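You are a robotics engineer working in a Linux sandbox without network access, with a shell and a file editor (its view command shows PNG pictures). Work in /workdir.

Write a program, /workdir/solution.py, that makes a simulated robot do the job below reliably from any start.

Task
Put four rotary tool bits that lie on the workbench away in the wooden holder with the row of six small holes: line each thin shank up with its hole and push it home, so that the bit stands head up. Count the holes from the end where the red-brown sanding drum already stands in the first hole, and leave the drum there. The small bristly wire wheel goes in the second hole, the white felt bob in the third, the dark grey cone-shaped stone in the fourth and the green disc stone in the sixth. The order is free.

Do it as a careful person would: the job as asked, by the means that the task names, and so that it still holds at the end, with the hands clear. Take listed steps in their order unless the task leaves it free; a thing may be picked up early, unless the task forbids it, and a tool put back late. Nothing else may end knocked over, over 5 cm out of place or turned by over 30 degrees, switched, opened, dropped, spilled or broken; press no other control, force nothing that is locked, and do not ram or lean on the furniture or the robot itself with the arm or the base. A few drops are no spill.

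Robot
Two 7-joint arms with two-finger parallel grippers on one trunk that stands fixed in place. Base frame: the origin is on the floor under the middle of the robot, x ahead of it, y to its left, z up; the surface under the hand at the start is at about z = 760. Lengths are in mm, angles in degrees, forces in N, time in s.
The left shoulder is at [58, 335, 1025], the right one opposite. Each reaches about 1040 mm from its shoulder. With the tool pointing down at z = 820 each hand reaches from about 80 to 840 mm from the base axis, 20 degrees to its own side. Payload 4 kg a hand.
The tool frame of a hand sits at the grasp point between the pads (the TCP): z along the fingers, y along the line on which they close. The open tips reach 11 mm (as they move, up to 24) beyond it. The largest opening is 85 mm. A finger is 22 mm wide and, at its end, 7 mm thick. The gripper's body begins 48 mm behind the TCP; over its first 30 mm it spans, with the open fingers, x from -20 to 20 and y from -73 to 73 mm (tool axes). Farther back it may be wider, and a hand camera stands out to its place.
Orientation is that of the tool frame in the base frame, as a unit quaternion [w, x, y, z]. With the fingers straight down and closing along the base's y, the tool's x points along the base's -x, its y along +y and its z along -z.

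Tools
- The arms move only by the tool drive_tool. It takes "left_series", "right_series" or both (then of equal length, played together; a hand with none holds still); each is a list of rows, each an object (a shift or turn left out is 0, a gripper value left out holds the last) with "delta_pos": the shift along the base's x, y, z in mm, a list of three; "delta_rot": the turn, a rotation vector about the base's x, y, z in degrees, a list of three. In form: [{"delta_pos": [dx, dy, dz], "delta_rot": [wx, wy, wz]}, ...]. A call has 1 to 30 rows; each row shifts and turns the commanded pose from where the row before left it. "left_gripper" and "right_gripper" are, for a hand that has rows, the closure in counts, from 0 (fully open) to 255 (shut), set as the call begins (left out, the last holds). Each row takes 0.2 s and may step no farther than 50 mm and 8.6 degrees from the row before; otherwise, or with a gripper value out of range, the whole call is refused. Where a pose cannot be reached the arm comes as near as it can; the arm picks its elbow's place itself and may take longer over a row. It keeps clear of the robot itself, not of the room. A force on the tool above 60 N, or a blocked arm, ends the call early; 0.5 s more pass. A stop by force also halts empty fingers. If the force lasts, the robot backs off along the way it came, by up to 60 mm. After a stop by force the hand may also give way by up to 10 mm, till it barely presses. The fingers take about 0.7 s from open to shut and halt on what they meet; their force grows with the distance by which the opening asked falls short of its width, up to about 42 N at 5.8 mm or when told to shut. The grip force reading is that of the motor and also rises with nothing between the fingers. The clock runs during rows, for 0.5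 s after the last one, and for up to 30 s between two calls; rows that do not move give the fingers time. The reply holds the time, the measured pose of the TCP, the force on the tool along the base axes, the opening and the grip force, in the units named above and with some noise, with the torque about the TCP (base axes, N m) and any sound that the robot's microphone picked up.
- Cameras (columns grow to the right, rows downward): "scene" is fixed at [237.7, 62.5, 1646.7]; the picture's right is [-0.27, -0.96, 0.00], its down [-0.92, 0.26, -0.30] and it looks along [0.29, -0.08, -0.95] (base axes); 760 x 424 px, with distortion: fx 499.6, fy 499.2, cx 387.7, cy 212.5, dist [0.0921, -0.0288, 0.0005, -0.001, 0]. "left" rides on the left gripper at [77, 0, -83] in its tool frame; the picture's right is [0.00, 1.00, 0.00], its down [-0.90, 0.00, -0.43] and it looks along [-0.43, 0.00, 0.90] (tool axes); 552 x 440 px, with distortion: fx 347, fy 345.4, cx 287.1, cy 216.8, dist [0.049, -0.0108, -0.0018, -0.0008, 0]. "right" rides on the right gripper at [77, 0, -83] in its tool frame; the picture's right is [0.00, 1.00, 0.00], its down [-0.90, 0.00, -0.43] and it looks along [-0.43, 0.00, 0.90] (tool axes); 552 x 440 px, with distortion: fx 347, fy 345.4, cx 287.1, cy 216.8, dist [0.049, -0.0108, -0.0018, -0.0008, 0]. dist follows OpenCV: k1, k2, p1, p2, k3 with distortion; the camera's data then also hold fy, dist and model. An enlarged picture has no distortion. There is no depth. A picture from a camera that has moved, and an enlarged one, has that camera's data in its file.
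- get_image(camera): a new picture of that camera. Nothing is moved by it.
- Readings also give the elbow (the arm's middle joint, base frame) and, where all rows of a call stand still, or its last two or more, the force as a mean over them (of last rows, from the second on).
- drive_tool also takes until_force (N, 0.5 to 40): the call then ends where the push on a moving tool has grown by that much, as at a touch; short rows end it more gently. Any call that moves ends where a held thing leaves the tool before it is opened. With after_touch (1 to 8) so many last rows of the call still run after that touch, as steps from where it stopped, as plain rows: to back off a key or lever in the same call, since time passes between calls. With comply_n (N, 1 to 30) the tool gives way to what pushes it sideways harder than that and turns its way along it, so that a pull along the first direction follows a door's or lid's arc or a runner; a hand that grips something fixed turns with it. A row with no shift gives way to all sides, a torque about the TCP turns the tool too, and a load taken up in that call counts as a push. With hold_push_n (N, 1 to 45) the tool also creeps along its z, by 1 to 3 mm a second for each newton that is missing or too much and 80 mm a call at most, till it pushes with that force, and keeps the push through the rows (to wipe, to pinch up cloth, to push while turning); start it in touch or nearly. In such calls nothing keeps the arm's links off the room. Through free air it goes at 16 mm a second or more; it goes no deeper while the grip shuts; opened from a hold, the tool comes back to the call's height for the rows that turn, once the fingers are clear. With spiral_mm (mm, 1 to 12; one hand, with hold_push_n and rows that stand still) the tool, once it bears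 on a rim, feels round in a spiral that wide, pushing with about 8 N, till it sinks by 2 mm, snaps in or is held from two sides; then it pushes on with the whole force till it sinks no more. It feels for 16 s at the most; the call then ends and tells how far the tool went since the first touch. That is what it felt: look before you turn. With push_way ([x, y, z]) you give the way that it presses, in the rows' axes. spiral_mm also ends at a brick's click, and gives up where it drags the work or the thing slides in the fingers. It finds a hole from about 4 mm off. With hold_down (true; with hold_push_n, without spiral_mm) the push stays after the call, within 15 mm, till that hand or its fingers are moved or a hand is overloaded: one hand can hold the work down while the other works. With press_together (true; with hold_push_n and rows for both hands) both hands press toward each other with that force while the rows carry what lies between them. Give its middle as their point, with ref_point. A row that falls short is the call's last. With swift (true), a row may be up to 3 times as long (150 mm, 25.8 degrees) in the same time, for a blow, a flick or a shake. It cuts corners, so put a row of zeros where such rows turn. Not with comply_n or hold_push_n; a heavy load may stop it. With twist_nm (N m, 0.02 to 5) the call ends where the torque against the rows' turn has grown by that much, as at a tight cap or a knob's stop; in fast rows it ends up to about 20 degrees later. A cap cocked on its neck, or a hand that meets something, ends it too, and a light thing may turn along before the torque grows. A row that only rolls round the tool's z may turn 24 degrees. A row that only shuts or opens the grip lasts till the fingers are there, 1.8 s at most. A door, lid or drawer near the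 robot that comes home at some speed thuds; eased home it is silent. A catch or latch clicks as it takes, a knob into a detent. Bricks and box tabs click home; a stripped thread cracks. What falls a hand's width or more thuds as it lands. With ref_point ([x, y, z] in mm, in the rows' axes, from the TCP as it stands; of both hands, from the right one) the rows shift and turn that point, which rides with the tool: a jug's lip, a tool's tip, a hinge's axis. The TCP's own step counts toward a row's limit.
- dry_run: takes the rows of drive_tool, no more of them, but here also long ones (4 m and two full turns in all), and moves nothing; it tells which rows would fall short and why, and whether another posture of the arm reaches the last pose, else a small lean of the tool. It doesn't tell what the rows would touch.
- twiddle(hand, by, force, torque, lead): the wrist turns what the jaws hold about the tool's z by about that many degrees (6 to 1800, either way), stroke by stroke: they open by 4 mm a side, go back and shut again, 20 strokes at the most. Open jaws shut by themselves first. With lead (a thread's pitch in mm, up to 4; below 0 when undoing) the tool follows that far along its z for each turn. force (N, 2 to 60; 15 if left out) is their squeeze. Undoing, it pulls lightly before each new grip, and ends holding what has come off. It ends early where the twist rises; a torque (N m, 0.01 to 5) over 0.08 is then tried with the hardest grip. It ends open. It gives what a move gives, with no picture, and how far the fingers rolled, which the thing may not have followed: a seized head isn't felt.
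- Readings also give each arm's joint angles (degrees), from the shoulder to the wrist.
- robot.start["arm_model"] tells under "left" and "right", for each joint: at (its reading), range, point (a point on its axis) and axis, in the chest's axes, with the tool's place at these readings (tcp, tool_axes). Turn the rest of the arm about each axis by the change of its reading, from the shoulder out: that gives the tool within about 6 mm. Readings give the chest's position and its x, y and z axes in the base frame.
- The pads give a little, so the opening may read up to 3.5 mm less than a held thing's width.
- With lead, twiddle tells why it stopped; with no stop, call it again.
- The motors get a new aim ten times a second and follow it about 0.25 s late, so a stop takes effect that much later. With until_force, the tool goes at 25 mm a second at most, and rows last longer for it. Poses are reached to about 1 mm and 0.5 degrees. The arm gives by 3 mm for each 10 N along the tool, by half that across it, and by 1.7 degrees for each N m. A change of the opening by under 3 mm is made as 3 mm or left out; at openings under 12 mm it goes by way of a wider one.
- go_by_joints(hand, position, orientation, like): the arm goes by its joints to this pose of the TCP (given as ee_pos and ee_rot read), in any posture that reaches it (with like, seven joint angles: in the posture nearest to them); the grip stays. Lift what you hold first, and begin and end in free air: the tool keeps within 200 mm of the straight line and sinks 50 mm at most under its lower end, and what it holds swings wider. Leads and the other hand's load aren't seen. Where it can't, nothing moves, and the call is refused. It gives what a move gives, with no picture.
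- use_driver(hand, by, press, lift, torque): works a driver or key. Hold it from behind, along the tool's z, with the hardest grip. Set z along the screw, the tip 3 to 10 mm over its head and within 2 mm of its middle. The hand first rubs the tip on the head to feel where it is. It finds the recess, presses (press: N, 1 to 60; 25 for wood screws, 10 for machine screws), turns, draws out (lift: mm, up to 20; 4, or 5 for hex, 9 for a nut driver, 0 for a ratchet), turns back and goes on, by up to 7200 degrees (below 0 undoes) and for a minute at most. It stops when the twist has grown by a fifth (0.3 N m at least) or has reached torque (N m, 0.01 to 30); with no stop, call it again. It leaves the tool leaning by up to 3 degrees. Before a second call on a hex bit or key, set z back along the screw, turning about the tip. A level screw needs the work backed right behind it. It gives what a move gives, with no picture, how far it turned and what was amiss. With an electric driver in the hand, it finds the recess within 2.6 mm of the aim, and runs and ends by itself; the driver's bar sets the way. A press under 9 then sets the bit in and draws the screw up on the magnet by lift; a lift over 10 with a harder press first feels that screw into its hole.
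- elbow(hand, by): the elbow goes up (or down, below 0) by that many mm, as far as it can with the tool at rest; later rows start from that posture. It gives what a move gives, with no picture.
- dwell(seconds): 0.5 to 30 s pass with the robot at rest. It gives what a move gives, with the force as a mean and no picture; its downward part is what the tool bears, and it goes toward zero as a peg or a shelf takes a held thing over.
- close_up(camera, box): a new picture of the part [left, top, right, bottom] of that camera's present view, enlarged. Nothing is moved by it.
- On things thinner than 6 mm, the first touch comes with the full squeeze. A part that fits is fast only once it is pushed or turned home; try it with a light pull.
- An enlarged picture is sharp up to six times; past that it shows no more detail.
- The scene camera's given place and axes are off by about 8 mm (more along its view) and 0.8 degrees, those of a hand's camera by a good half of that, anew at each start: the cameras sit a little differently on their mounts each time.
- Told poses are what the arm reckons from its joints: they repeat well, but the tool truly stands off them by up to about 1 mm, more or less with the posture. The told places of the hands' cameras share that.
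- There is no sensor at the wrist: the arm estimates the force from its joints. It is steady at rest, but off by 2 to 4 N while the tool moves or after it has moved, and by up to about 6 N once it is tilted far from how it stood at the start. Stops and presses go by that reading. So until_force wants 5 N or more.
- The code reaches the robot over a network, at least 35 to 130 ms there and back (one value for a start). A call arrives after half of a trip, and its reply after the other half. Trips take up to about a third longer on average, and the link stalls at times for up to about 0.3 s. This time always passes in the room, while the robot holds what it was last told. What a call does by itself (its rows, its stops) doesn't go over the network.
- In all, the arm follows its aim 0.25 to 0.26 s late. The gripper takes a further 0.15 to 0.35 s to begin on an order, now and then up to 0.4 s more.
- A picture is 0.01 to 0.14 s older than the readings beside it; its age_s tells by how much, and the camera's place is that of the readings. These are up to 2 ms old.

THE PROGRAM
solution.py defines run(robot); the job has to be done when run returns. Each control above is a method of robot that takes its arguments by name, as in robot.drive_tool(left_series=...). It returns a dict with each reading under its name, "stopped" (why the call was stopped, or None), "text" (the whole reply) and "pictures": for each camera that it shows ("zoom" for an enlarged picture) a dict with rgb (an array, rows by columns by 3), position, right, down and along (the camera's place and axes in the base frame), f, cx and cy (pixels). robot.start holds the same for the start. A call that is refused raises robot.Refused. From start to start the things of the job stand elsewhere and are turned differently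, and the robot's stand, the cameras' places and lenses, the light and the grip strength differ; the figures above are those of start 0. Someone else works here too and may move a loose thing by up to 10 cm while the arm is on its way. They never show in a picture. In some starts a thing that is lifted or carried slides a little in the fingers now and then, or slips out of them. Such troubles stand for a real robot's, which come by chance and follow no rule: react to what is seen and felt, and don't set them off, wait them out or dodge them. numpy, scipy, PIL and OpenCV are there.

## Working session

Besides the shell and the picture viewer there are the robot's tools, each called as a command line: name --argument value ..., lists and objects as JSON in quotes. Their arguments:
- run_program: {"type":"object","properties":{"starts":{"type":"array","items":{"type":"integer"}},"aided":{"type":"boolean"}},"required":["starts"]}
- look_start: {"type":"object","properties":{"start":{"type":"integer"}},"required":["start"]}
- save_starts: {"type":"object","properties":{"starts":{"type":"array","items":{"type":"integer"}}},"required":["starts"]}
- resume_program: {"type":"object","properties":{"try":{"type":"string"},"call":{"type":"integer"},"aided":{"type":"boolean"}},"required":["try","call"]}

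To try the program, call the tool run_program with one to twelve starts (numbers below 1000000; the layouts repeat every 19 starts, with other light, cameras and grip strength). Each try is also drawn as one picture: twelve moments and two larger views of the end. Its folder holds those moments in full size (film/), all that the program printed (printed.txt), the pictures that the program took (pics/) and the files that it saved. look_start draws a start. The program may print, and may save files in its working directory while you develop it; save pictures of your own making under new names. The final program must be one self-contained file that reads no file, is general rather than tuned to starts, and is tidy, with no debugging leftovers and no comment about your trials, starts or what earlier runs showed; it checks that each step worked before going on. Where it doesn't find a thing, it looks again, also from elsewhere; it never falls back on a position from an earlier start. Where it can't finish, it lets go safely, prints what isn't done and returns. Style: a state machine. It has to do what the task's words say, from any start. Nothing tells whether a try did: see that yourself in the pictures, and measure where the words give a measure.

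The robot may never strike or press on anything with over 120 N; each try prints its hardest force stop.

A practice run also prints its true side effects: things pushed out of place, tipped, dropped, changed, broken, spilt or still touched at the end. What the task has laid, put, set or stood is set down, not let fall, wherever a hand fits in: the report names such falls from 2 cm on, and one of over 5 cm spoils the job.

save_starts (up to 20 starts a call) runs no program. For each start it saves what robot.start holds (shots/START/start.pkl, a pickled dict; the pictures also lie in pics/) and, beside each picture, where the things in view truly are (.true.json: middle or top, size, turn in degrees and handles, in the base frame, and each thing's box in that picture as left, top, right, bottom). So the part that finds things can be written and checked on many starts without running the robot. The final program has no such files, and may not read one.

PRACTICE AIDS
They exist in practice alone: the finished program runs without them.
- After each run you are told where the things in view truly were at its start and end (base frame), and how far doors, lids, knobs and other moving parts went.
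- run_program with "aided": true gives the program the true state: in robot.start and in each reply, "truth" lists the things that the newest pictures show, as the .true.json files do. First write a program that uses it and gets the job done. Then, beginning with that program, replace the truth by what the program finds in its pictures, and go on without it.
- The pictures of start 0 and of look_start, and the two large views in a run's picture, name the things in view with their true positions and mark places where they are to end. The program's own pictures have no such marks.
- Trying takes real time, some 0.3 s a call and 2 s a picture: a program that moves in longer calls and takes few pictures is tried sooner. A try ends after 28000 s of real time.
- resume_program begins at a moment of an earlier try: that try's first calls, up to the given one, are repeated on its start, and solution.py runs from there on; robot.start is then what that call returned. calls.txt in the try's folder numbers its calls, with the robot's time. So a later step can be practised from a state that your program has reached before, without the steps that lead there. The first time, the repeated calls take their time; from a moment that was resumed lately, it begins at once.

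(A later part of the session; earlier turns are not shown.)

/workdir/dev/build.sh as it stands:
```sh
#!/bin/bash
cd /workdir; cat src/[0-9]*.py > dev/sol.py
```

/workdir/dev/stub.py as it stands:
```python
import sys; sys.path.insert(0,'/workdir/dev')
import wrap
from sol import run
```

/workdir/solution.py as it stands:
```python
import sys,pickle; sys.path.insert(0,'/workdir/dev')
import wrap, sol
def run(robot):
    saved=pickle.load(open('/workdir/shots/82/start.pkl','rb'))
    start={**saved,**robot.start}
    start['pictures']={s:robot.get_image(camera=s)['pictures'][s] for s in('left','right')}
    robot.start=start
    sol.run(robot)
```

resume_program --try "028_start82" --call 104

```text
start 82: the program ran to its end; ended at 594 s after 326 calls; force stops 0; side effects: none; picture: runs/031_start82/film.png
truly, at the start (base frame, mm): wire brush wheel middle [526.0, 294.0, 779.0], turned 3.0 degrees; bit holder second hole top [590.0, 98.0, 765.0], turned -90.0 degrees; felt polishing bob middle [470.0, 70.0, 766.0], turned 0.0 degrees; bit holder third hole top [590.0, 66.0, 765.0], turned -90.0 degrees; cone grinding stone middle [505.0, -50.0, 765.0], turned -90.0 degrees; bit holder fourth hole top [590.0, 34.0, 765.0], turned -90.0 degrees; disc grinding stone middle [548.0, -170.0, 766.0], turned -90.0 degrees; bit holder sixth hole top [590.0, -30.0, 765.0], turned -90.0 degrees; sanding drum middle [590.0, 130.0, 786.0], turned -90.0 degrees; wood scrap middle [655.0, -270.0, 769.0], turned -70.0 degrees; bit holder middle [590.0, 50.0, 771.0], turned -90.0 degrees; depth guide thumb screw middle [789.0, -152.0, 819.0], turned to 0.0 degrees (shut 0.0, open 180.0); shaft lock button middle [782.0, -124.0, 806.0], slid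 to -0.0 (shut 0.0, open 3.0); rotary tool power switch middle [762.0, -44.0, 815.0], slid to 0.0 (shut 0.0, open 13.0); rotary tool speed dial middle [754.0, -11.0, 816.0], turned to 120.0 degrees (shut 0.0, open 180.0); depth guide middle [789.0, -150.0, 789.0], turned -166.0 degrees
truly, at the end (base frame, mm): wire brush wheel middle [588.0, 97.0, 784.0], turned 152.0 degrees; bit holder second hole top [589.0, 98.0, 765.0], turned -90.0 degrees; felt polishing bob middle [589.0, 65.0, 785.0], turned -165.0 degrees; bit holder third hole top [589.0, 66.0, 765.0], turned -90.0 degrees; cone grinding stone middle [589.0, 34.0, 790.0], turned -3.0 degrees; bit holder fourth hole top [589.0, 34.0, 765.0], turned -90.0 degrees; disc grinding stone middle [590.0, -31.0, 784.0], turned 6.0 degrees; bit holder sixth hole top [590.0, -30.0, 765.0], turned -90.0 degrees; drill bit middle [521.0, -460.0, 761.0], turned -90.0 degrees; engraving burr middle [479.0, -450.0, 762.0], turned -90.0 degrees; pencil middle [430.0, -550.0, 764.0], turned -90.0 degrees; pine offcut middle [660.0, -410.0, 769.0], turned -87.0 degrees; g clamp screw bar middle [643.0, -584.0, 771.0], turned to 0.0 degrees (shut 0.0, open -200.0); g clamp pad middle [643.0, -659.0, 771.0], slid to 0.0 (shut -39.0, open 39.0); rotary tool cord middle [726.0, 397.0, 767.0]; g clamp middle [672.0, -658.0, 771.0], turned -90.0 degrees
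truly, parts that move: depth guide thumb screw turns from 0 (shut) to 180 (open) degrees: 0 at the start, 0 to 0 on the way, 0 at the end; shaft lock button slides from 0 (shut) to 3 (open) mm: -0 at the start, -0 to -0 on the way, -0 at the end; rotary tool power switch slides from 0 (shut) to 13 (open) mm: 0 at the start, 0 to 0 on the way, 0 at the end; rotary tool speed dial turns from 0 (shut) to 180 (open) degrees: 120 at the start, 120 to 120 on the way, 120 at the end; g clamp screw bar turns from 0 (shut) to -200 (open) degrees: 0 at the start, 0 to 0 on the way, 0 at the end; g clamp pad slides from -39 (shut) to 39 (open) mm: 0 at the start, 0 to 0 on the way, 0 at the end; depth guide bell slides from 0 (shut) to 12 (open) mm: -0 at the start, -0 to -0 on the way, -0 at the end
the wire wheel stands in hole 2
the felt bob stands in hole 3
the cone stone stands in hole 4
the disc stone stands in hole 6
```

```bash
cd /workdir; grep -nE "^(==|##|!!|  fit)" runs/031_start82/log.txt | cut -c1-130 | sed -n 5,24p
```

```text
50:  fit wire wheel 1 [400.55  69.4  781.57] az -170 el 36 ['0.80 0.14']
51:== find wire wheel 
55:  fit wire wheel 1 [396.91  75.16 781.22] az 152 el 14 ['0.77 0.11']
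58:  fit wire wheel 2 [406.23  70.15 760.86] az -2 el 74 ['0.81 0.00', '0.83 0.02']
59:== nudge wire wheel 
67:== recover wire wheel 
74:== find wire wheel 
79:  fit wire wheel 1 [412.65  46.08 782.95] az 126 el 25 ['0.63 0.72']
82:  fit wire wheel 2 [415.8   54.03 769.56] az 119 el 12 ['0.58 0.75', '0.72 0.64']
85:  fit wire wheel 2 [416.31  54.28 768.05] az 119 el 9 ['0.76 0.63', '0.82 0.59']
86:== take wire wheel grip [416.04  54.76 788.05] [119. 105.] 90.21512297392276
100:== carry wire wheel 
108:== line_up wire wheel 
119:== push_home wire wheel tip [-0.14  0.28 11.09]
123:== let_go wire wheel tip [  1.14   0.91 -19.47]
130:== verify wire wheel 
135:  fit wire wheel 1 [587.7   98.12 803.44] az -152 el 29 ['0.91 0.02']
138:  fit wire wheel 2 [587.98  98.2  804.13] az -102 el 85 ['0.85 0.00', '0.85 0.14']
139:  fit wire wheel 2 [587.89  98.16 804.23] az 0 el 78 ['0.91 0.03', '0.85 0.02']
140:## the wire wheel stands in hole 2
```

```bash
cd /workdir; python3 - <<'E'
import glob
fs=sorted(glob.glob('src/[0-9]*.py'))
for i,f in enumerate(fs):
    s=open(f).read().strip('\n')+'\n'
    open(f,'w').write(s+('\n\n' if i<len(fs)-1 else ''))
E
bash dev/build.sh; cp dev/sol.py solution.py; python3 -m pyflakes solution.py 2>&1 | head; python3 -m pycodestyle --max-line-length=120 solution.py 2>&1 | head; awk 'length>120{print FILENAME": "FNR": "length}' solution.py; grep -n -B3 -A2 "^# -----" solution.py | cut -c1-100 | head -70
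python3 - <<'E'
import ast,re
src=open('/workdir/solution.py').read(); t=ast.parse(src)
names=[n.name for n in ast.walk(t) if isinstance(n,(ast.FunctionDef,ast.ClassDef))]+[a.asname or a.name for n in ast.walk(t) if isinstance(n,(ast.Import,ast.ImportFrom)) for a in n.names]+[x.id for n in ast.walk(t) if isinstance(n,ast.Assign) for x in n.targets if isinstance(x,ast.Name) and x.id.isupper()]
print('used once only:',[n for n in names if len(re.findall(r'\b'+n+r'\b',src))<2])
print(re.findall(r'open\(|pickle|sys\.|truth|time\.',src), '\n\n\n\n' in src)
E
wc -l solution.py; md5sum solution.py
```

```text
python3.13: No module named pyflakes
python3.13: No module named pycodestyle
41-SWING_Z = BENCH_Z + 250.0
42-
43-
44:# ---------------------------------------------------------------------------- geometry
45-
46-def unit(vector):
--
120-                and np.linalg.norm(turn_between(self.axes, other.axes)) < angle)
121-
122-
123:# ---------------------------------------------------------------------------- pictures
124-
125-class View:
--
200-    return np.array(spots).reshape(-1, 3)
201-
202-
203:# ---------------------------------------------------------------------------- the holder
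204-
205-@dataclass
--
311-    return *unpack(values), float(np.abs(misses(values)).max())
312-
313-
314:# ---------------------------------------------------------------------------- the bits
315-
316-@dataclass(frozen=True)
--
526-    return shank_seen and min(sharpnesses) > 0.62 and max(sharpnesses) > 0.7
527-
528-
529:# ---------------------------------------------------------------------------- shank and hole
530-
531-def shank_plane(view, bit, stretch):
--
566-    return Bit(bit.kind, through + axis * ((bit.head - through) @ axis), axis)
567-
568-
569:# ---------------------------------------------------------------------------- the arms
570-
571-class Setback(Exception):
--
892-                        yield sight, ease, pose
893-
894-
895:# ---------------------------------------------------------------------------- room to move
896-
897-@dataclass
--
1014-        return 4.0 * sum(pose.is_near(tried, 15.0, 12.0) for tried in self.tried)
1015-
1016-
1017:# ---------------------------------------------------------------------------- plans
1018-
1019-@dataclass
--
1168-    return arms[1 - arms.index(arm)]
1169-
1170-
1171:# ---------------------------------------------------------------------------- looking
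1172-
1173-class Eyes:
--
1342-        return min(spots, key=lambda spot: np.linalg.norm(spot - place), default=None)
1343-
1344-
1345:# ---------------------------------------------------------------------------- the job
1346-
1347-class Job:
used once only: []
[] False
1656 solution.py
a0ce80012d33af53e64bec3b70838748  solution.py
```

run_program --starts '[1001,1002,1003,1004,1005,1006,1007,1008,1009,1010]' --aided false

```text
start 1001: the program ran to its end; ended at 523 s after 327 calls; force stops 0; side effects: none; picture: runs/032_start1001/film.png
truly, at the start (base frame, mm): wire brush wheel middle [436.0, 123.0, 779.0], turned -33.0 degrees; bit holder second hole top [590.0, 98.0, 765.0], turned -90.0 degrees; felt polishing bob middle [470.0, 70.0, 766.0], turned 0.0 degrees; bit holder third hole top [590.0, 66.0, 765.0], turned -90.0 degrees; cone grinding stone middle [505.0, -50.0, 765.0], turned -90.0 degrees; bit holder fourth hole top [590.0, 34.0, 765.0], turned -90.0 degrees; disc grinding stone middle [548.0, -170.0, 766.0], turned -90.0 degrees; bit holder sixth hole top [590.0, -30.0, 765.0], turned -90.0 degrees; sanding drum middle [590.0, 130.0, 786.0], turned -90.0 degrees; bit holder middle [590.0, 50.0, 771.0], turned -90.0 degrees; wood scrap middle [655.0, -270.0, 769.0], turned -70.0 degrees; depth guide thumb screw middle [789.0, -152.0, 819.0], turned to 0.0 degrees (shut 0.0, open 180.0); rotary tool power switch middle [762.0, -44.0, 815.0], slid to 0.0 (shut 0.0, open 13.0); shaft lock button middle [782.0, -124.0, 806.0], slid to -0.0 (shut 0.0, open 3.0); rotary tool speed dial middle [754.0, -11.0, 816.0], turned to 120.0 degrees (shut 0.0, open 180.0); depth guide middle [789.0, -150.0, 789.0], turned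 -166.0 degrees
truly, at the end (base frame, mm): wire brush wheel middle [590.0, 97.0, 784.0], turned -135.0 degrees; bit holder second hole top [590.0, 98.0, 765.0], turned -90.0 degrees; felt polishing bob middle [590.0, 66.0, 785.0], turned 166.0 degrees; bit holder third hole top [590.0, 66.0, 765.0], turned -90.0 degrees; cone grinding stone middle [589.0, 34.0, 790.0], turned -7.0 degrees; bit holder fourth hole top [590.0, 34.0, 765.0], turned -90.0 degrees; disc grinding stone middle [590.0, -31.0, 784.0], turned -3.0 degrees; bit holder sixth hole top [590.0, -30.0, 765.0], turned -90.0 degrees; drill bit middle [521.0, -460.0, 761.0], turned -90.0 degrees; engraving burr middle [479.0, -450.0, 762.0], turned -90.0 degrees; pencil middle [430.0, -550.0, 764.0], turned -90.0 degrees; pine offcut middle [660.0, -410.0, 769.0], turned -87.0 degrees; g clamp screw bar middle [643.0, -584.0, 771.0], turned to 0.0 degrees (shut 0.0, open -200.0); g clamp pad middle [643.0, -659.0, 771.0], slid to 0.0 (shut -39.0, open 39.0); rotary tool cord middle [726.0, 397.0, 767.0]; g clamp middle [672.0, -658.0, 771.0], turned -90.0 degrees
truly, parts that move: depth guide thumb screw turns from 0 (shut) to 180 (open) degrees: 0 at the start, 0 to 0 on the way, 0 at the end; rotary tool power switch slides from 0 (shut) to 13 (open) mm: 0 at the start, 0 to 0 on the way, 0 at the end; shaft lock button slides from 0 (shut) to 3 (open) mm: -0 at the start, -0 to -0 on the way, -0 at the end; rotary tool speed dial turns from 0 (shut) to 180 (open) degrees: 120 at the start, 120 to 120 on the way, 120 at the end; g clamp screw bar turns from 0 (shut) to -200 (open) degrees: 0 at the start, 0 to 0 on the way, 0 at the end; depth guide bell slides from 0 (shut) to 12 (open) mm: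 -0 at the start, -0 to -0 on the way, -0 at the end; g clamp pad slides from -39 (shut) to 39 (open) mm: 0 at the start, 0 to 0 on the way, 0 at the end
carry: the right arm did not get to its goal
the wire wheel stands in hole 2
the felt bob stands in hole 3
the cone stone stands in hole 4
the disc stone stands in hole 6

start 1002: the program ran to its end; ended at 480 s after 329 calls; force stops 0; side effects: none; picture: runs/032_start1002/film.png
truly, at the start (base frame, mm): wire brush wheel middle [411.0, 267.0, 779.0], turned 84.0 degrees; bit holder second hole top [640.0, 98.0, 765.0], turned -90.0 degrees; felt polishing bob middle [520.0, 70.0, 766.0], turned 0.0 degrees; bit holder third hole top [640.0, 66.0, 765.0], turned -90.0 degrees; cone grinding stone middle [555.0, -50.0, 765.0], turned -90.0 degrees; bit holder fourth hole top [640.0, 34.0, 765.0], turned -90.0 degrees; disc grinding stone middle [598.0, -170.0, 766.0], turned -90.0 degrees; bit holder sixth hole top [640.0, -30.0, 765.0], turned -90.0 degrees; sanding drum middle [640.0, 130.0, 786.0], turned -90.0 degrees; rotary tool cord middle [776.0, 397.0, 767.0]; bit holder middle [640.0, 50.0, 771.0], turned -90.0 degrees; engraving burr middle [529.0, -450.0, 762.0], turned -90.0 degrees; wood scrap middle [705.0, -270.0, 769.0], turned -70.0 degrees; rotary tool speed dial middle [804.0, -11.0, 816.0], turned to 120.0 degrees (shut 0.0, open 180.0); drill bit middle [571.0, -460.0, 761.0], turned -90.0 degrees
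truly, at the end (base frame, mm): wire brush wheel middle [639.0, 97.0, 784.0], turned -39.0 degrees; bit holder second hole top [639.0, 98.0, 765.0], turned -90.0 degrees; felt polishing bob middle [639.0, 65.0, 785.0], turned -171.0 degrees; bit holder third hole top [639.0, 66.0, 765.0], turned -90.0 degrees; cone grinding stone middle [639.0, 33.0, 790.0], turned 11.0 degrees; bit holder fourth hole top [639.0, 34.0, 765.0], turned -90.0 degrees; disc grinding stone middle [639.0, -31.0, 784.0], turned 13.0 degrees; bit holder sixth hole top [640.0, -30.0, 765.0], turned -90.0 degrees; engraving burr middle [529.0, -450.0, 762.0], turned -90.0 degrees; pencil middle [480.0, -550.0, 764.0], turned -90.0 degrees; drill bit middle [571.0, -460.0, 761.0], turned -90.0 degrees; rotary tool cord middle [776.0, 397.0, 767.0]; sanding drum middle [639.0, 130.0, 786.0], turned -90.0 degrees
truly, parts that move: rotary tool speed dial turns from 0 (shut) to 180 (open) degrees: 120 at the start, 120 to 120 on the way, 120 at the end; rotary tool power switch slides from 0 (shut) to 13 (open) mm: 0 at the start, 0 to 0 on the way, 0 at the end; shaft lock button slides from 0 (shut) to 3 (open) mm: -0 at the start, -0 to -0 on the way, -0 at the end; depth guide thumb screw turns from 0 (shut) to 180 (open) degrees: 0 at the start, 0 to 0 on the way, 0 at the end; g clamp screw bar turns from 0 (shut) to -200 (open) degrees: 0 at the start, 0 to 0 on the way, 0 at the end; depth guide bell slides from 0 (shut) to 12 (open) mm: -0 at the start, -0 to -0 on the way, -0 at the end
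the wire wheel stands in hole 2
the felt bob stands in hole 3
the cone stone stands in hole 4
the disc stone stands in hole 6

start 1003: the program ran to its end; ended at 539 s after 357 calls; force stops 0; side effects: none; picture: runs/032_start1003/film.png
truly, at the start (base frame, mm): wire brush wheel middle [615.0, 184.0, 779.0], turned -125.0 degrees; bit holder second hole top [640.0, 48.0, 765.0], turned -90.0 degrees; felt polishing bob middle [520.0, 20.0, 766.0], turned 0.0 degrees; bit holder third hole top [640.0, 16.0, 765.0], turned -90.0 degrees; cone grinding stone middle [555.0, -100.0, 765.0], turned -90.0 degrees; bit holder fourth hole top [640.0, -16.0, 765.0], turned -90.0 degrees; disc grinding stone middle [598.0, -220.0, 766.0], turned -90.0 degrees; bit holder sixth hole top [640.0, -80.0, 765.0], turned -90.0 degrees; sanding drum middle [640.0, 80.0, 786.0], turned -90.0 degrees; wood scrap middle [705.0, -320.0, 769.0], turned -70.0 degrees; bit holder middle [640.0, 0.0, 771.0], turned -90.0 degrees; engraving burr middle [529.0, -500.0, 762.0], turned -90.0 degrees; drill bit middle [571.0, -510.0, 761.0], turned -90.0 degrees; pine offcut middle [710.0, -460.0, 769.0], turned -87.0 degrees; depth guide thumb screw middle [839.0, -202.0, 819.0], turned to 0.0 degrees (shut 0.0, open 180.0); shaft lock button middle [832.0, -174.0, 806.0], slid to -0.0 (shut 0.0, open 3.0)
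truly, at the end (base frame, mm): wire brush wheel middle [641.0, 48.0, 784.0], turned 116.0 degrees; bit holder second hole top [640.0, 47.0, 765.0], turned -90.0 degrees; felt polishing bob middle [641.0, 16.0, 785.0], turned 175.0 degrees; bit holder third hole top [640.0, 15.0, 765.0], turned -90.0 degrees; cone grinding stone middle [641.0, -16.0, 790.0], turned -10.0 degrees; bit holder fourth hole top [640.0, -17.0, 765.0], turned -90.0 degrees; disc grinding stone middle [639.0, -81.0, 784.0], turned -12.0 degrees; bit holder sixth hole top [640.0, -81.0, 765.0], turned -90.0 degrees; engraving burr middle [529.0, -500.0, 762.0], turned -90.0 degrees; drill bit middle [571.0, -510.0, 761.0], turned -90.0 degrees; pencil middle [480.0, -600.0, 764.0], turned -90.0 degrees; rotary tool cord middle [776.0, 348.0, 767.0]
truly, parts that move: depth guide thumb screw turns from 0 (shut) to 180 (open) degrees: 0 at the start, 0 to 0 on the way, 0 at the end; shaft lock button slides from 0 (shut) to 3 (open) mm: -0 at the start, -0 to -0 on the way, -0 at the end; g clamp screw bar turns from 0 (shut) to -200 (open) degrees: 0 at the start, 0 to 0 on the way, 0 at the end; rotary tool speed dial turns from 0 (shut) to 180 (open) degrees: 120 at the start, 120 to 120 on the way, 120 at the end; rotary tool power switch slides from 0 (shut) to 13 (open) mm: 0 at the start, 0 to 0 on the way, 0 at the end; depth guide bell slides from 0 (shut) to 12 (open) mm: -0 at the start, -0 to -0 on the way, -0 at the end
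the wire wheel stands in hole 2
the felt bob stands in hole 3
the cone stone stands in hole 4
take: the fingers met something on their way down
the disc stone stands in hole 6

start 1004: the program ran to its end; ended at 432 s after 293 calls; force stops 0; side effects: none; picture: runs/032_start1004/film.png
truly, at the start (base frame, mm): wire brush wheel middle [526.0, 188.0, 779.0], turned -65.0 degrees; bit holder second hole top [540.0, 98.0, 765.0], turned -90.0 degrees; felt polishing bob middle [420.0, 70.0, 766.0], turned 0.0 degrees; bit holder third hole top [540.0, 66.0, 765.0], turned -90.0 degrees; cone grinding stone middle [455.0, -50.0, 765.0], turned -90.0 degrees; bit holder fourth hole top [540.0, 34.0, 765.0], turned -90.0 degrees; disc grinding stone middle [498.0, -170.0, 766.0], turned -90.0 degrees; bit holder sixth hole top [540.0, -30.0, 765.0], turned -90.0 degrees; sanding drum middle [540.0, 130.0, 786.0], turned -90.0 degrees; rotary tool cord middle [676.0, 397.0, 767.0]; wood scrap middle [605.0, -270.0, 769.0], turned -70.0 degrees; bit holder middle [540.0, 50.0, 771.0], turned -90.0 degrees; depth guide thumb screw middle [739.0, -152.0, 819.0], turned to 0.0 degrees (shut 0.0, open 180.0); pine offcut middle [610.0, -410.0, 769.0], turned -87.0 degrees; shaft lock button middle [732.0, -124.0, 806.0], slid to -0.0 (shut 0.0, open 3.0); depth guide bell middle [743.0, -169.0, 793.0], slid to -0.0 (shut 0.0, open 12.0)
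truly, at the end (base frame, mm): wire brush wheel middle [540.0, 98.0, 784.0], turned 174.0 degrees; bit holder second hole top [540.0, 98.0, 765.0], turned -90.0 degrees; felt polishing bob middle [540.0, 66.0, 785.0], turned 168.0 degrees; bit holder third hole top [540.0, 66.0, 765.0], turned -90.0 degrees; cone grinding stone middle [539.0, 33.0, 791.0], turned -3.0 degrees; bit holder fourth hole top [540.0, 34.0, 765.0], turned -90.0 degrees; disc grinding stone middle [540.0, -31.0, 784.0], turned -2.0 degrees; bit holder sixth hole top [540.0, -30.0, 765.0], turned -90.0 degrees; drill bit middle [471.0, -460.0, 761.0], turned -90.0 degrees; engraving burr middle [429.0, -450.0, 762.0], turned -90.0 degrees; pine offcut middle [610.0, -410.0, 769.0], turned -87.0 degrees; g clamp screw bar middle [593.0, -584.0, 771.0], turned to 0.0 degrees (shut 0.0, open -200.0); pencil middle [380.0, -550.0, 764.0], turned -90.0 degrees; rotary tool cord middle [676.0, 397.0, 767.0]; g clamp pad middle [593.0, -659.0, 771.0], slid to 0.0 (shut -39.0, open 39.0); g clamp middle [622.0, -658.0, 771.0], turned -90.0 degrees
truly, parts that move: depth guide thumb screw turns from 0 (shut) to 180 (open) degrees: 0 at the start, 0 to 0 on the way, 0 at the end; shaft lock button slides from 0 (shut) to 3 (open) mm: -0 at the start, -0 to -0 on the way, -0 at the end; depth guide bell slides from 0 (shut) to 12 (open) mm: -0 at the start, -0 to -0 on the way, -0 at the end; rotary tool speed dial turns from 0 (shut) to 180 (open) degrees: 120 at the start, 120 to 120 on the way, 120 at the end; rotary tool power switch slides from 0 (shut) to 13 (open) mm: 0 at the start, 0 to 0 on the way, 0 at the end; g clamp screw bar turns from 0 (shut) to -200 (open) degrees: 0 at the start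, 0 to 0 on the way, 0 at the end; g clamp pad slides from -39 (shut) to 39 (open) mm: 0 at the start, 0 to 0 on the way, 0 at the end
the wire wheel stands in hole 2
the felt bob stands in hole 3
the cone stone stands in hole 4
the disc stone stands in hole 6

start 1005: the program ran to its end; ended at 425 s after 299 calls; force stops 0; side effects: none; picture: runs/032_start1005/film.png
truly, at the start (base frame, mm): wire brush wheel middle [423.0, 196.0, 779.0], turned 158.0 degrees; bit holder second hole top [540.0, 148.0, 765.0], turned -90.0 degrees; felt polishing bob middle [420.0, 120.0, 766.0], turned 0.0 degrees; bit holder third hole top [540.0, 116.0, 765.0], turned -90.0 degrees; cone grinding stone middle [455.0, 0.0, 765.0], turned -90.0 degrees; bit holder fourth hole top [540.0, 84.0, 765.0], turned -90.0 degrees; disc grinding stone middle [498.0, -120.0, 766.0], turned -90.0 degrees; bit holder sixth hole top [540.0, 20.0, 765.0], turned -90.0 degrees; sanding drum middle [540.0, 180.0, 786.0], turned -90.0 degrees; bit holder middle [540.0, 100.0, 771.0], turned -90.0 degrees; wood scrap middle [605.0, -220.0, 769.0], turned -70.0 degrees; depth guide thumb screw middle [739.0, -102.0, 819.0], turned to 0.0 degrees (shut 0.0, open 180.0); rotary tool power switch middle [712.0, 6.0, 815.0], slid to 0.0 (shut 0.0, open 13.0); shaft lock button middle [732.0, -74.0, 806.0], slid to -0.0 (shut 0.0, open 3.0); rotary tool cord middle [676.0, 447.0, 767.0]; rotary tool speed dial middle [704.0, 39.0, 816.0], turned to 120.0 degrees (shut 0.0, open 180.0)
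truly, at the end (base frame, mm): wire brush wheel middle [540.0, 147.0, 784.0], turned 38.0 degrees; bit holder second hole top [540.0, 148.0, 765.0], turned -90.0 degrees; felt polishing bob middle [540.0, 115.0, 785.0], turned -169.0 degrees; bit holder third hole top [540.0, 116.0, 765.0], turned -90.0 degrees; cone grinding stone middle [539.0, 84.0, 791.0], turned 19.0 degrees; bit holder fourth hole top [540.0, 84.0, 765.0], turned -90.0 degrees; disc grinding stone middle [540.0, 19.0, 784.0], turned 16.0 degrees; bit holder sixth hole top [540.0, 20.0, 765.0], turned -90.0 degrees; g clamp screw bar middle [593.0, -534.0, 771.0], turned to 0.0 degrees (shut 0.0, open -200.0); drill bit middle [471.0, -410.0, 761.0], turned -90.0 degrees; engraving burr middle [429.0, -400.0, 762.0], turned -90.0 degrees; pencil middle [380.0, -500.0, 764.0], turned -90.0 degrees; g clamp pad middle [593.0, -609.0, 771.0], slid to 0.0 (shut -39.0, open 39.0); pine offcut middle [610.0, -360.0, 769.0], turned -87.0 degrees; rotary tool cord middle [676.0, 447.0, 767.0]; g clamp middle [622.0, -608.0, 771.0], turned -90.0 degrees
truly, parts that move: depth guide thumb screw turns from 0 (shut) to 180 (open) degrees: 0 at the start, 0 to 0 on the way, 0 at the end; rotary tool power switch slides from 0 (shut) to 13 (open) mm: 0 at the start, 0 to 0 on the way, 0 at the end; shaft lock button slides from 0 (shut) to 3 (open) mm: -0 at the start, -0 to -0 on the way, -0 at the end; rotary tool speed dial turns from 0 (shut) to 180 (open) degrees: 120 at the start, 120 to 120 on the way, 120 at the end; g clamp screw bar turns from 0 (shut) to -200 (open) degrees: 0 at the start, 0 to 0 on the way, 0 at the end; depth guide bell slides from 0 (shut) to 12 (open) mm: -0 at the start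, -0 to -0 on the way, -0 at the end; g clamp pad slides from -39 (shut) to 39 (open) mm: 0 at the start, 0 to 0 on the way, 0 at the end
the wire wheel stands in hole 2
the felt bob stands in hole 3
the cone stone stands in hole 4
the disc stone stands in hole 6

start 1006: the program ran to its end; ended at 512 s after 348 calls; force stops 0; side effects: none; picture: runs/032_start1006/film.png
truly, at the start (base frame, mm): wire brush wheel middle [452.0, 423.0, 779.0], turned -52.0 degrees; bit holder second hole top [540.0, 148.0, 765.0], turned -90.0 degrees; felt polishing bob middle [420.0, 120.0, 766.0], turned 0.0 degrees; bit holder third hole top [540.0, 116.0, 765.0], turned -90.0 degrees; cone grinding stone middle [455.0, 0.0, 765.0], turned -90.0 degrees; bit holder fourth hole top [540.0, 84.0, 765.0], turned -90.0 degrees; disc grinding stone middle [498.0, -120.0, 766.0], turned -90.0 degrees; bit holder sixth hole top [540.0, 20.0, 765.0], turned -90.0 degrees; sanding drum middle [540.0, 180.0, 786.0], turned -90.0 degrees; bit holder middle [540.0, 100.0, 771.0], turned -90.0 degrees; wood scrap middle [605.0, -220.0, 769.0], turned -70.0 degrees; rotary tool cord middle [676.0, 447.0, 767.0]; rotary tool power switch middle [712.0, 6.0, 815.0], slid to 0.0 (shut 0.0, open 13.0); rotary tool speed dial middle [704.0, 39.0, 816.0], turned to 120.0 degrees (shut 0.0, open 180.0); depth guide thumb screw middle [739.0, -102.0, 819.0], turned to 0.0 degrees (shut 0.0, open 180.0); shaft lock button middle [732.0, -74.0, 806.0], slid to -0.0 (shut 0.0, open 3.0)
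truly, at the end (base frame, mm): wire brush wheel middle [541.0, 147.0, 784.0], turned -133.0 degrees; bit holder second hole top [540.0, 148.0, 765.0], turned -90.0 degrees; felt polishing bob middle [541.0, 116.0, 785.0], turned -168.0 degrees; bit holder third hole top [540.0, 116.0, 765.0], turned -90.0 degrees; cone grinding stone middle [540.0, 83.0, 790.0], turned 13.0 degrees; bit holder fourth hole top [540.0, 84.0, 765.0], turned -90.0 degrees; disc grinding stone middle [540.0, 20.0, 784.0], turned 13.0 degrees; bit holder sixth hole top [540.0, 20.0, 765.0], turned -90.0 degrees; g clamp screw bar middle [593.0, -534.0, 771.0], turned to 0.0 degrees (shut 0.0, open -200.0); drill bit middle [471.0, -410.0, 761.0], turned -90.0 degrees; engraving burr middle [429.0, -400.0, 762.0], turned -90.0 degrees; pencil middle [380.0, -500.0, 764.0], turned -90.0 degrees; g clamp pad middle [593.0, -609.0, 771.0], slid to 0.0 (shut -39.0, open 39.0); pine offcut middle [610.0, -360.0, 769.0], turned -87.0 degrees; rotary tool cord middle [676.0, 447.0, 767.0]; g clamp middle [622.0, -608.0, 771.0], turned -90.0 degrees
truly, parts that move: rotary tool power switch slides from 0 (shut) to 13 (open) mm: 0 at the start, 0 to 0 on the way, 0 at the end; rotary tool speed dial turns from 0 (shut) to 180 (open) degrees: 120 at the start, 120 to 120 on the way, 120 at the end; depth guide thumb screw turns from 0 (shut) to 180 (open) degrees: 0 at the start, 0 to 0 on the way, 0 at the end; shaft lock button slides from 0 (shut) to 3 (open) mm: -0 at the start, -0 to -0 on the way, -0 at the end; g clamp screw bar turns from 0 (shut) to -200 (open) degrees: 0 at the start, 0 to 0 on the way, 0 at the end; g clamp pad slides from -39 (shut) to 39 (open) mm: 0 at the start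, 0 to 0 on the way, 0 at the end; depth guide bell slides from 0 (shut) to 12 (open) mm: -0 at the start, -0 to -0 on the way, -0 at the end
line_up: the shank could not be lined up
the wire wheel stands in hole 2
the felt bob stands in hole 3
the cone stone stands in hole 4
the disc stone stands in hole 6

start 1007: the program ran to its end; ended at 532 s after 340 calls; force stops 0; side effects: none; picture: runs/032_start1007/film.png
truly, at the start (base frame, mm): wire brush wheel middle [463.0, 25.0, 779.0], turned -126.0 degrees; bit holder second hole top [640.0, 148.0, 765.0], turned -90.0 degrees; felt polishing bob middle [520.0, 120.0, 766.0], turned 0.0 degrees; bit holder third hole top [640.0, 116.0, 765.0], turned -90.0 degrees; cone grinding stone middle [555.0, 0.0, 765.0], turned -90.0 degrees; bit holder fourth hole top [640.0, 84.0, 765.0], turned -90.0 degrees; disc grinding stone middle [598.0, -120.0, 766.0], turned -90.0 degrees; bit holder sixth hole top [640.0, 20.0, 765.0], turned -90.0 degrees; sanding drum middle [640.0, 180.0, 786.0], turned -90.0 degrees; bit holder middle [640.0, 100.0, 771.0], turned -90.0 degrees; wood scrap middle [705.0, -220.0, 769.0], turned -70.0 degrees; engraving burr middle [529.0, -400.0, 762.0], turned -90.0 degrees; drill bit middle [571.0, -410.0, 761.0], turned -90.0 degrees; pine offcut middle [710.0, -360.0, 769.0], turned -87.0 degrees
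truly, at the end (base frame, mm): wire brush wheel middle [641.0, 148.0, 784.0], turned 144.0 degrees; bit holder second hole top [640.0, 148.0, 765.0], turned -90.0 degrees; felt polishing bob middle [641.0, 116.0, 785.0], turned 180.0 degrees; bit holder third hole top [640.0, 116.0, 765.0], turned -90.0 degrees; cone grinding stone middle [641.0, 84.0, 791.0], turned -10.0 degrees; bit holder fourth hole top [640.0, 84.0, 765.0], turned -90.0 degrees; disc grinding stone middle [639.0, 21.0, 784.0], turned -10.0 degrees; bit holder sixth hole top [640.0, 20.0, 765.0], turned -90.0 degrees; pencil middle [480.0, -500.0, 764.0], turned -90.0 degrees; engraving burr middle [529.0, -400.0, 762.0], turned -90.0 degrees; drill bit middle [571.0, -410.0, 761.0], turned -90.0 degrees; rotary tool cord middle [776.0, 447.0, 767.0]; sanding drum middle [640.0, 180.0, 786.0], turned -90.0 degrees
truly, parts that move: rotary tool speed dial turns from 0 (shut) to 180 (open) degrees: 120 at the start, 120 to 120 on the way, 120 at the end; rotary tool power switch slides from 0 (shut) to 13 (open) mm: 0 at the start, 0 to 0 on the way, 0 at the end; shaft lock button slides from 0 (shut) to 3 (open) mm: -0 at the start, -0 to -0 on the way, -0 at the end; g clamp screw bar turns from 0 (shut) to -200 (open) degrees: 0 at the start, 0 to 0 on the way, 0 at the end; depth guide thumb screw turns from 0 (shut) to 180 (open) degrees: 0 at the start, 0 to 0 on the way, 0 at the end; depth guide bell slides from 0 (shut) to 12 (open) mm: -0 at the start, -0 to -0 on the way, -0 at the end
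the wire wheel stands in hole 2
the felt bob stands in hole 3
the cone stone stands in hole 4
the disc stone stands in hole 6

start 1008: the program ran to its end; ended at 409 s after 297 calls; force stops 0; side effects: none; picture: runs/032_start1008/film.png
truly, at the start (base frame, mm): wire brush wheel middle [513.0, 194.0, 779.0], turned -141.0 degrees; bit holder second hole top [590.0, 48.0, 765.0], turned -90.0 degrees; felt polishing bob middle [470.0, 20.0, 766.0], turned 0.0 degrees; bit holder third hole top [590.0, 16.0, 765.0], turned -90.0 degrees; cone grinding stone middle [505.0, -100.0, 765.0], turned -90.0 degrees; bit holder fourth hole top [590.0, -16.0, 765.0], turned -90.0 degrees; disc grinding stone middle [548.0, -220.0, 766.0], turned -90.0 degrees; bit holder sixth hole top [590.0, -80.0, 765.0], turned -90.0 degrees; sanding drum middle [590.0, 80.0, 786.0], turned -90.0 degrees; bit holder middle [590.0, 0.0, 771.0], turned -90.0 degrees; rotary tool cord middle [726.0, 347.0, 767.0]; wood scrap middle [655.0, -320.0, 769.0], turned -70.0 degrees; rotary tool power switch middle [762.0, -94.0, 815.0], slid to 0.0 (shut 0.0, open 13.0); rotary tool speed dial middle [754.0, -61.0, 816.0], turned to 120.0 degrees (shut 0.0, open 180.0); depth guide thumb screw middle [789.0, -202.0, 819.0], turned to 0.0 degrees (shut 0.0, open 180.0); shaft lock button middle [782.0, -174.0, 806.0], slid to -0.0 (shut 0.0, open 3.0)
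truly, at the end (base frame, mm): wire brush wheel middle [591.0, 47.0, 785.0], turned 97.0 degrees; bit holder second hole top [590.0, 48.0, 765.0], turned -90.0 degrees; felt polishing bob middle [589.0, 15.0, 785.0], turned -166.0 degrees; bit holder third hole top [590.0, 16.0, 765.0], turned -90.0 degrees; cone grinding stone middle [589.0, -17.0, 790.0], turned 1.0 degrees; bit holder fourth hole top [590.0, -16.0, 765.0], turned -90.0 degrees; disc grinding stone middle [589.0, -80.0, 784.0], turned 6.0 degrees; bit holder sixth hole top [589.0, -80.0, 765.0], turned -90.0 degrees; drill bit middle [521.0, -510.0, 761.0], turned -90.0 degrees; engraving burr middle [479.0, -500.0, 762.0], turned -90.0 degrees; pencil middle [430.0, -600.0, 764.0], turned -90.0 degrees; pine offcut middle [660.0, -460.0, 769.0], turned -87.0 degrees; g clamp screw bar middle [643.0, -634.0, 771.0], turned to 0.0 degrees (shut 0.0, open -200.0); wood scrap middle [655.0, -320.0, 769.0], turned -70.0 degrees; rotary tool cord middle [726.0, 347.0, 767.0]; g clamp pad middle [643.0, -709.0, 771.0], slid to 0.0 (shut -39.0, open 39.0)
truly, parts that move: rotary tool power switch slides from 0 (shut) to 13 (open) mm: 0 at the start, 0 to 0 on the way, 0 at the end; rotary tool speed dial turns from 0 (shut) to 180 (open) degrees: 120 at the start, 120 to 120 on the way, 120 at the end; depth guide thumb screw turns from 0 (shut) to 180 (open) degrees: 0 at the start, 0 to 0 on the way, 0 at the end; shaft lock button slides from 0 (shut) to 3 (open) mm: -0 at the start, -0 to -0 on the way, -0 at the end; depth guide bell slides from 0 (shut) to 12 (open) mm: -0 at the start, -0 to -0 on the way, -0 at the end; g clamp screw bar turns from 0 (shut) to -200 (open) degrees: 0 at the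 start, 0 to 0 on the way, 0 at the end; g clamp pad slides from -39 (shut) to 39 (open) mm: 0 at the start, 0 to 0 on the way, 0 at the end
the wire wheel stands in hole 2
the felt bob stands in hole 3
the cone stone stands in hole 4
the disc stone stands in hole 6

start 1009: the program ran to its end; ended at 503 s after 318 calls; force stops 0; side effects: none; picture: runs/032_start1009/film.png
truly, at the start (base frame, mm): wire brush wheel middle [586.0, 14.0, 779.0], turned -109.0 degrees; bit holder second hole top [640.0, 98.0, 765.0], turned -90.0 degrees; felt polishing bob middle [520.0, 70.0, 766.0], turned 0.0 degrees; bit holder third hole top [640.0, 66.0, 765.0], turned -90.0 degrees; cone grinding stone middle [555.0, -50.0, 765.0], turned -90.0 degrees; bit holder fourth hole top [640.0, 34.0, 765.0], turned -90.0 degrees; disc grinding stone middle [598.0, -170.0, 766.0], turned -90.0 degrees; bit holder sixth hole top [640.0, -30.0, 765.0], turned -90.0 degrees; sanding drum middle [640.0, 130.0, 786.0], turned -90.0 degrees; bit holder middle [640.0, 50.0, 771.0], turned -90.0 degrees; engraving burr middle [529.0, -450.0, 762.0], turned -90.0 degrees; wood scrap middle [705.0, -270.0, 769.0], turned -70.0 degrees; drill bit middle [571.0, -460.0, 761.0], turned -90.0 degrees; pine offcut middle [710.0, -410.0, 769.0], turned -87.0 degrees; rotary tool cord middle [776.0, 397.0, 767.0]; pencil middle [480.0, -550.0, 764.0], turned -90.0 degrees
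truly, at the end (base frame, mm): wire brush wheel middle [639.0, 99.0, 784.0], turned 162.0 degrees; bit holder second hole top [640.0, 99.0, 765.0], turned -90.0 degrees; felt polishing bob middle [640.0, 67.0, 785.0], turned -168.0 degrees; bit holder third hole top [640.0, 67.0, 765.0], turned -90.0 degrees; cone grinding stone middle [640.0, 35.0, 790.0], turned 5.0 degrees; bit holder fourth hole top [640.0, 35.0, 765.0], turned -90.0 degrees; disc grinding stone middle [640.0, -30.0, 784.0], turned 5.0 degrees; bit holder sixth hole top [640.0, -29.0, 765.0], turned -90.0 degrees; engraving burr middle [529.0, -450.0, 762.0], turned -90.0 degrees; drill bit middle [571.0, -460.0, 761.0], turned -90.0 degrees; pencil middle [480.0, -550.0, 764.0], turned -90.0 degrees; rotary tool cord middle [776.0, 397.0, 767.0]; sanding drum middle [640.0, 131.0, 786.0], turned -90.0 degrees
truly, parts that move: depth guide thumb screw turns from 0 (shut) to 180 (open) degrees: 0 at the start, 0 to 0 on the way, 0 at the end; rotary tool speed dial turns from 0 (shut) to 180 (open) degrees: 120 at the start, 120 to 120 on the way, 120 at the end; rotary tool power switch slides from 0 (shut) to 13 (open) mm: 0 at the start, 0 to 0 on the way, 0 at the end; shaft lock button slides from 0 (shut) to 3 (open) mm: -0 at the start, -0 to -0 on the way, -0 at the end; g clamp screw bar turns from 0 (shut) to -200 (open) degrees: 0 at the start, 0 to 0 on the way, 0 at the end; depth guide bell slides from 0 (shut) to 12 (open) mm: -0 at the start, -0 to -0 on the way, -0 at the end
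the wire wheel stands in hole 2
the felt bob stands in hole 3
the cone stone stands in hole 4
the disc stone stands in hole 6

start 1010: the program ran to its end; ended at 472 s after 314 calls; force stops 0; side effects: none; picture: runs/032_start1010/film.png
truly, at the start (base frame, mm): wire brush wheel middle [353.0, 324.0, 779.0], turned -56.0 degrees; bit holder second hole top [590.0, 148.0, 765.0], turned -90.0 degrees; felt polishing bob middle [470.0, 120.0, 766.0], turned 0.0 degrees; bit holder third hole top [590.0, 116.0, 765.0], turned -90.0 degrees; cone grinding stone middle [505.0, 0.0, 765.0], turned -90.0 degrees; bit holder fourth hole top [590.0, 84.0, 765.0], turned -90.0 degrees; disc grinding stone middle [548.0, -120.0, 766.0], turned -90.0 degrees; bit holder sixth hole top [590.0, 20.0, 765.0], turned -90.0 degrees; wood scrap middle [655.0, -220.0, 769.0], turned -70.0 degrees; sanding drum middle [590.0, 180.0, 786.0], turned -90.0 degrees; depth guide thumb screw middle [789.0, -102.0, 819.0], turned to 0.0 degrees (shut 0.0, open 180.0); shaft lock button middle [782.0, -74.0, 806.0], slid to -0.0 (shut 0.0, open 3.0); rotary tool power switch middle [762.0, 6.0, 815.0], slid to 0.0 (shut 0.0, open 13.0); bit holder middle [590.0, 100.0, 771.0], turned -90.0 degrees; rotary tool cord middle [726.0, 447.0, 767.0]; rotary tool speed dial middle [754.0, 39.0, 816.0], turned to 120.0 degrees (shut 0.0, open 180.0)
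truly, at the end (base frame, mm): wire brush wheel middle [590.0, 147.0, 784.0], turned -168.0 degrees; bit holder second hole top [590.0, 147.0, 765.0], turned -90.0 degrees; felt polishing bob middle [591.0, 115.0, 785.0], turned 165.0 degrees; bit holder third hole top [590.0, 115.0, 765.0], turned -90.0 degrees; cone grinding stone middle [590.0, 82.0, 790.0], turned 3.0 degrees; bit holder fourth hole top [590.0, 83.0, 765.0], turned -90.0 degrees; disc grinding stone middle [590.0, 19.0, 784.0], turned 13.0 degrees; bit holder sixth hole top [590.0, 19.0, 765.0], turned -90.0 degrees; drill bit middle [521.0, -410.0, 761.0], turned -90.0 degrees; pencil middle [430.0, -500.0, 764.0], turned -90.0 degrees; engraving burr middle [479.0, -400.0, 762.0], turned -90.0 degrees; g clamp screw bar middle [643.0, -534.0, 771.0], turned to 0.0 degrees (shut 0.0, open -200.0); g clamp pad middle [643.0, -609.0, 771.0], slid to 0.0 (shut -39.0, open 39.0); pine offcut middle [660.0, -360.0, 769.0], turned -87.0 degrees; g clamp middle [672.0, -608.0, 771.0], turned -90.0 degrees; rotary tool cord middle [726.0, 447.0, 767.0]
truly, parts that move: depth guide thumb screw turns from 0 (shut) to 180 (open) degrees: 0 at the start, 0 to 0 on the way, 0 at the end; shaft lock button slides from 0 (shut) to 3 (open) mm: -0 at the start, -0 to -0 on the way, -0 at the end; rotary tool power switch slides from 0 (shut) to 13 (open) mm: 0 at the start, 0 to 0 on the way, 0 at the end; rotary tool speed dial turns from 0 (shut) to 180 (open) degrees: 120 at the start, 120 to 120 on the way, 120 at the end; g clamp screw bar turns from 0 (shut) to -200 (open) degrees: 0 at the start, 0 to 0 on the way, 0 at the end; depth guide bell slides from 0 (shut) to 12 (open) mm: -0 at the start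, -0 to -0 on the way, -0 at the end; g clamp pad slides from -39 (shut) to 39 (open) mm: 0 at the start, 0 to 0 on the way, 0 at the end
the wire wheel stands in hole 2
the felt bob stands in hole 3
the cone stone stands in hole 4
the disc stone stands in hole 6
```

```bash
cd /workdir; ls runs/032_start1001; cat runs/032_start1001/printed.txt; sed -n 60,125p runs/032_start1001/calls.txt | tr '\n' ';' | cut -c1-2200; echo; ls runs/032_start1001/pics | head -40 | tr '\n' ' '
```

```text
calls.txt
film
film.png
pics
printed.txt
solution.py
carry: the right arm did not get to its goal
the wire wheel stands in hole 2
the felt bob stands in hole 3
the cone stone stands in hole 4
the disc stone stands in hole 6
60 81.2 s close_up;61 81.8 s close_up;62 82.0 s close_up;63 82.7 s close_up;64 83.4 s dry_run;65 86.8 s drive_tool;66 87.0 s dry_run;67 91.0 s drive_tool;68 92.1 s drive_tool;69 92.2 s close_up;70 92.4 s close_up;71 94.0 s drive_tool;72 94.1 s dry_run;73 97.8 s drive_tool;74 98.8 s drive_tool;75 99.0 s close_up;76 102.7 s drive_tool;77 103.0 s dry_run;78 105.5 s drive_tool;79 106.5 s elbow;80 106.6 s close_up;81 108.3 s drive_tool;82 109.6 s drive_tool;83 112.2 s drive_tool;84 114.1 s drive_tool;85 115.3 s drive_tool;86 117.0 s drive_tool;87 118.0 s drive_tool;88 118.2 s dry_run;89 121.4 s drive_tool;90 122.8 s elbow;91 122.9 s dry_run;92 129.4 s drive_tool;93 130.5 s elbow;94 131.9 s drive_tool;95 133.8 s drive_tool;96 133.9 s dry_run;97 139.8 s drive_tool;98 139.9 s dry_run;99 143.2 s drive_tool;100 143.3 s dry_run;101 147.0 s drive_tool;102 148.3 s elbow;103 148.5 s close_up;104 149.4 s dry_run;105 153.0 s drive_tool;106 153.2 s dry_run;107 155.8 s drive_tool;108 156.0 s dry_run;109 156.1 s dry_run;110 163.7 s drive_tool;111 165.8 s drive_tool;112 165.9 s close_up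;113 168.8 s drive_tool;114 169.9 s drive_tool;115 170.0 s close_up;116 170.4 s dry_run;117 173.5 s drive_tool;118 173.7 s close_up;119 175.1 s drive_tool;120 179.8 s drive_tool;121 182.3 s drive_tool;122 183.6 s drive_tool;123 185.2 s drive_tool;124 187.1 s drive_tool;125 187.2 s dry_run;

000_left.json 000_left.png 000_right.json 000_right.png 000_scene.json 000_scene.png 009_zoom.json 009_zoom.png 013_zoom.json 013_zoom.png 018_zoom.json 018_zoom.png 024_zoom.json 024_zoom.png 029_zoom.json 029_zoom.png 032_zoom.json 032_zoom.png 039_zoom.json 039_zoom.png 045_zoom.json 045_zoom.png 051_zoom.json 051_zoom.png 057_zoom.json 057_zoom.png 062_zoom.json 062_zoom.png 069_zoom.json 069_zoom.png 070_zoom.json 070_zoom.png 071_zoom.json 071_zoom.png 073_zoom.json 073_zoom.png 074_zoom.json 074_zoom.png 075_zoom.json 075_zoom.png 
```

View /workdir/runs/032_start1001/film.png

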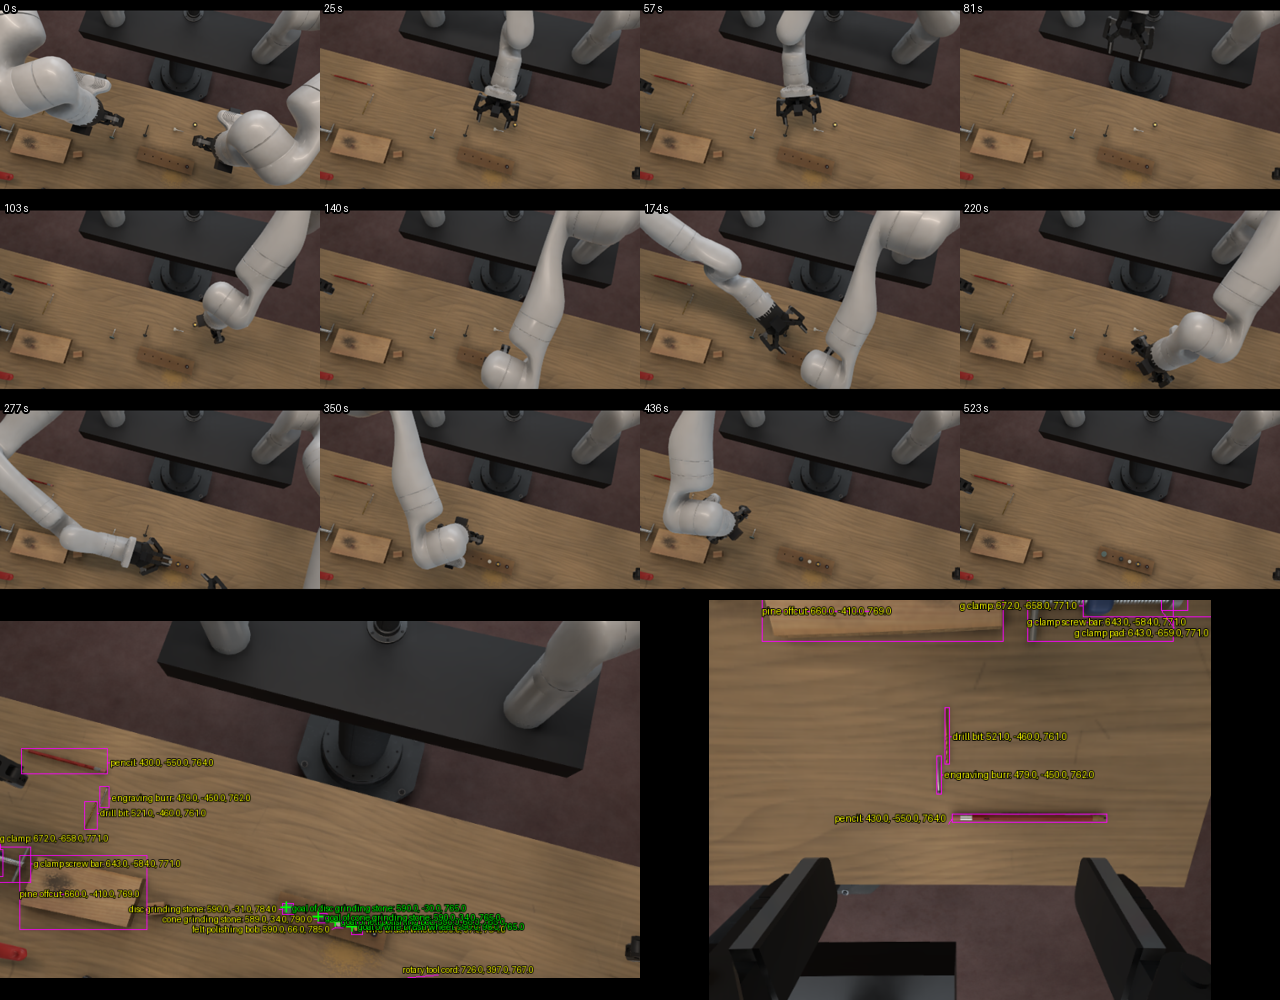

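```bash
cd /workdir; cp solution.py my/final_032.py; cp dev/stub.py solution.py; cat dev/cfg.py
```

```text
SEED=1
TROUBLES=[]
HEIGHT=(50,100)
```

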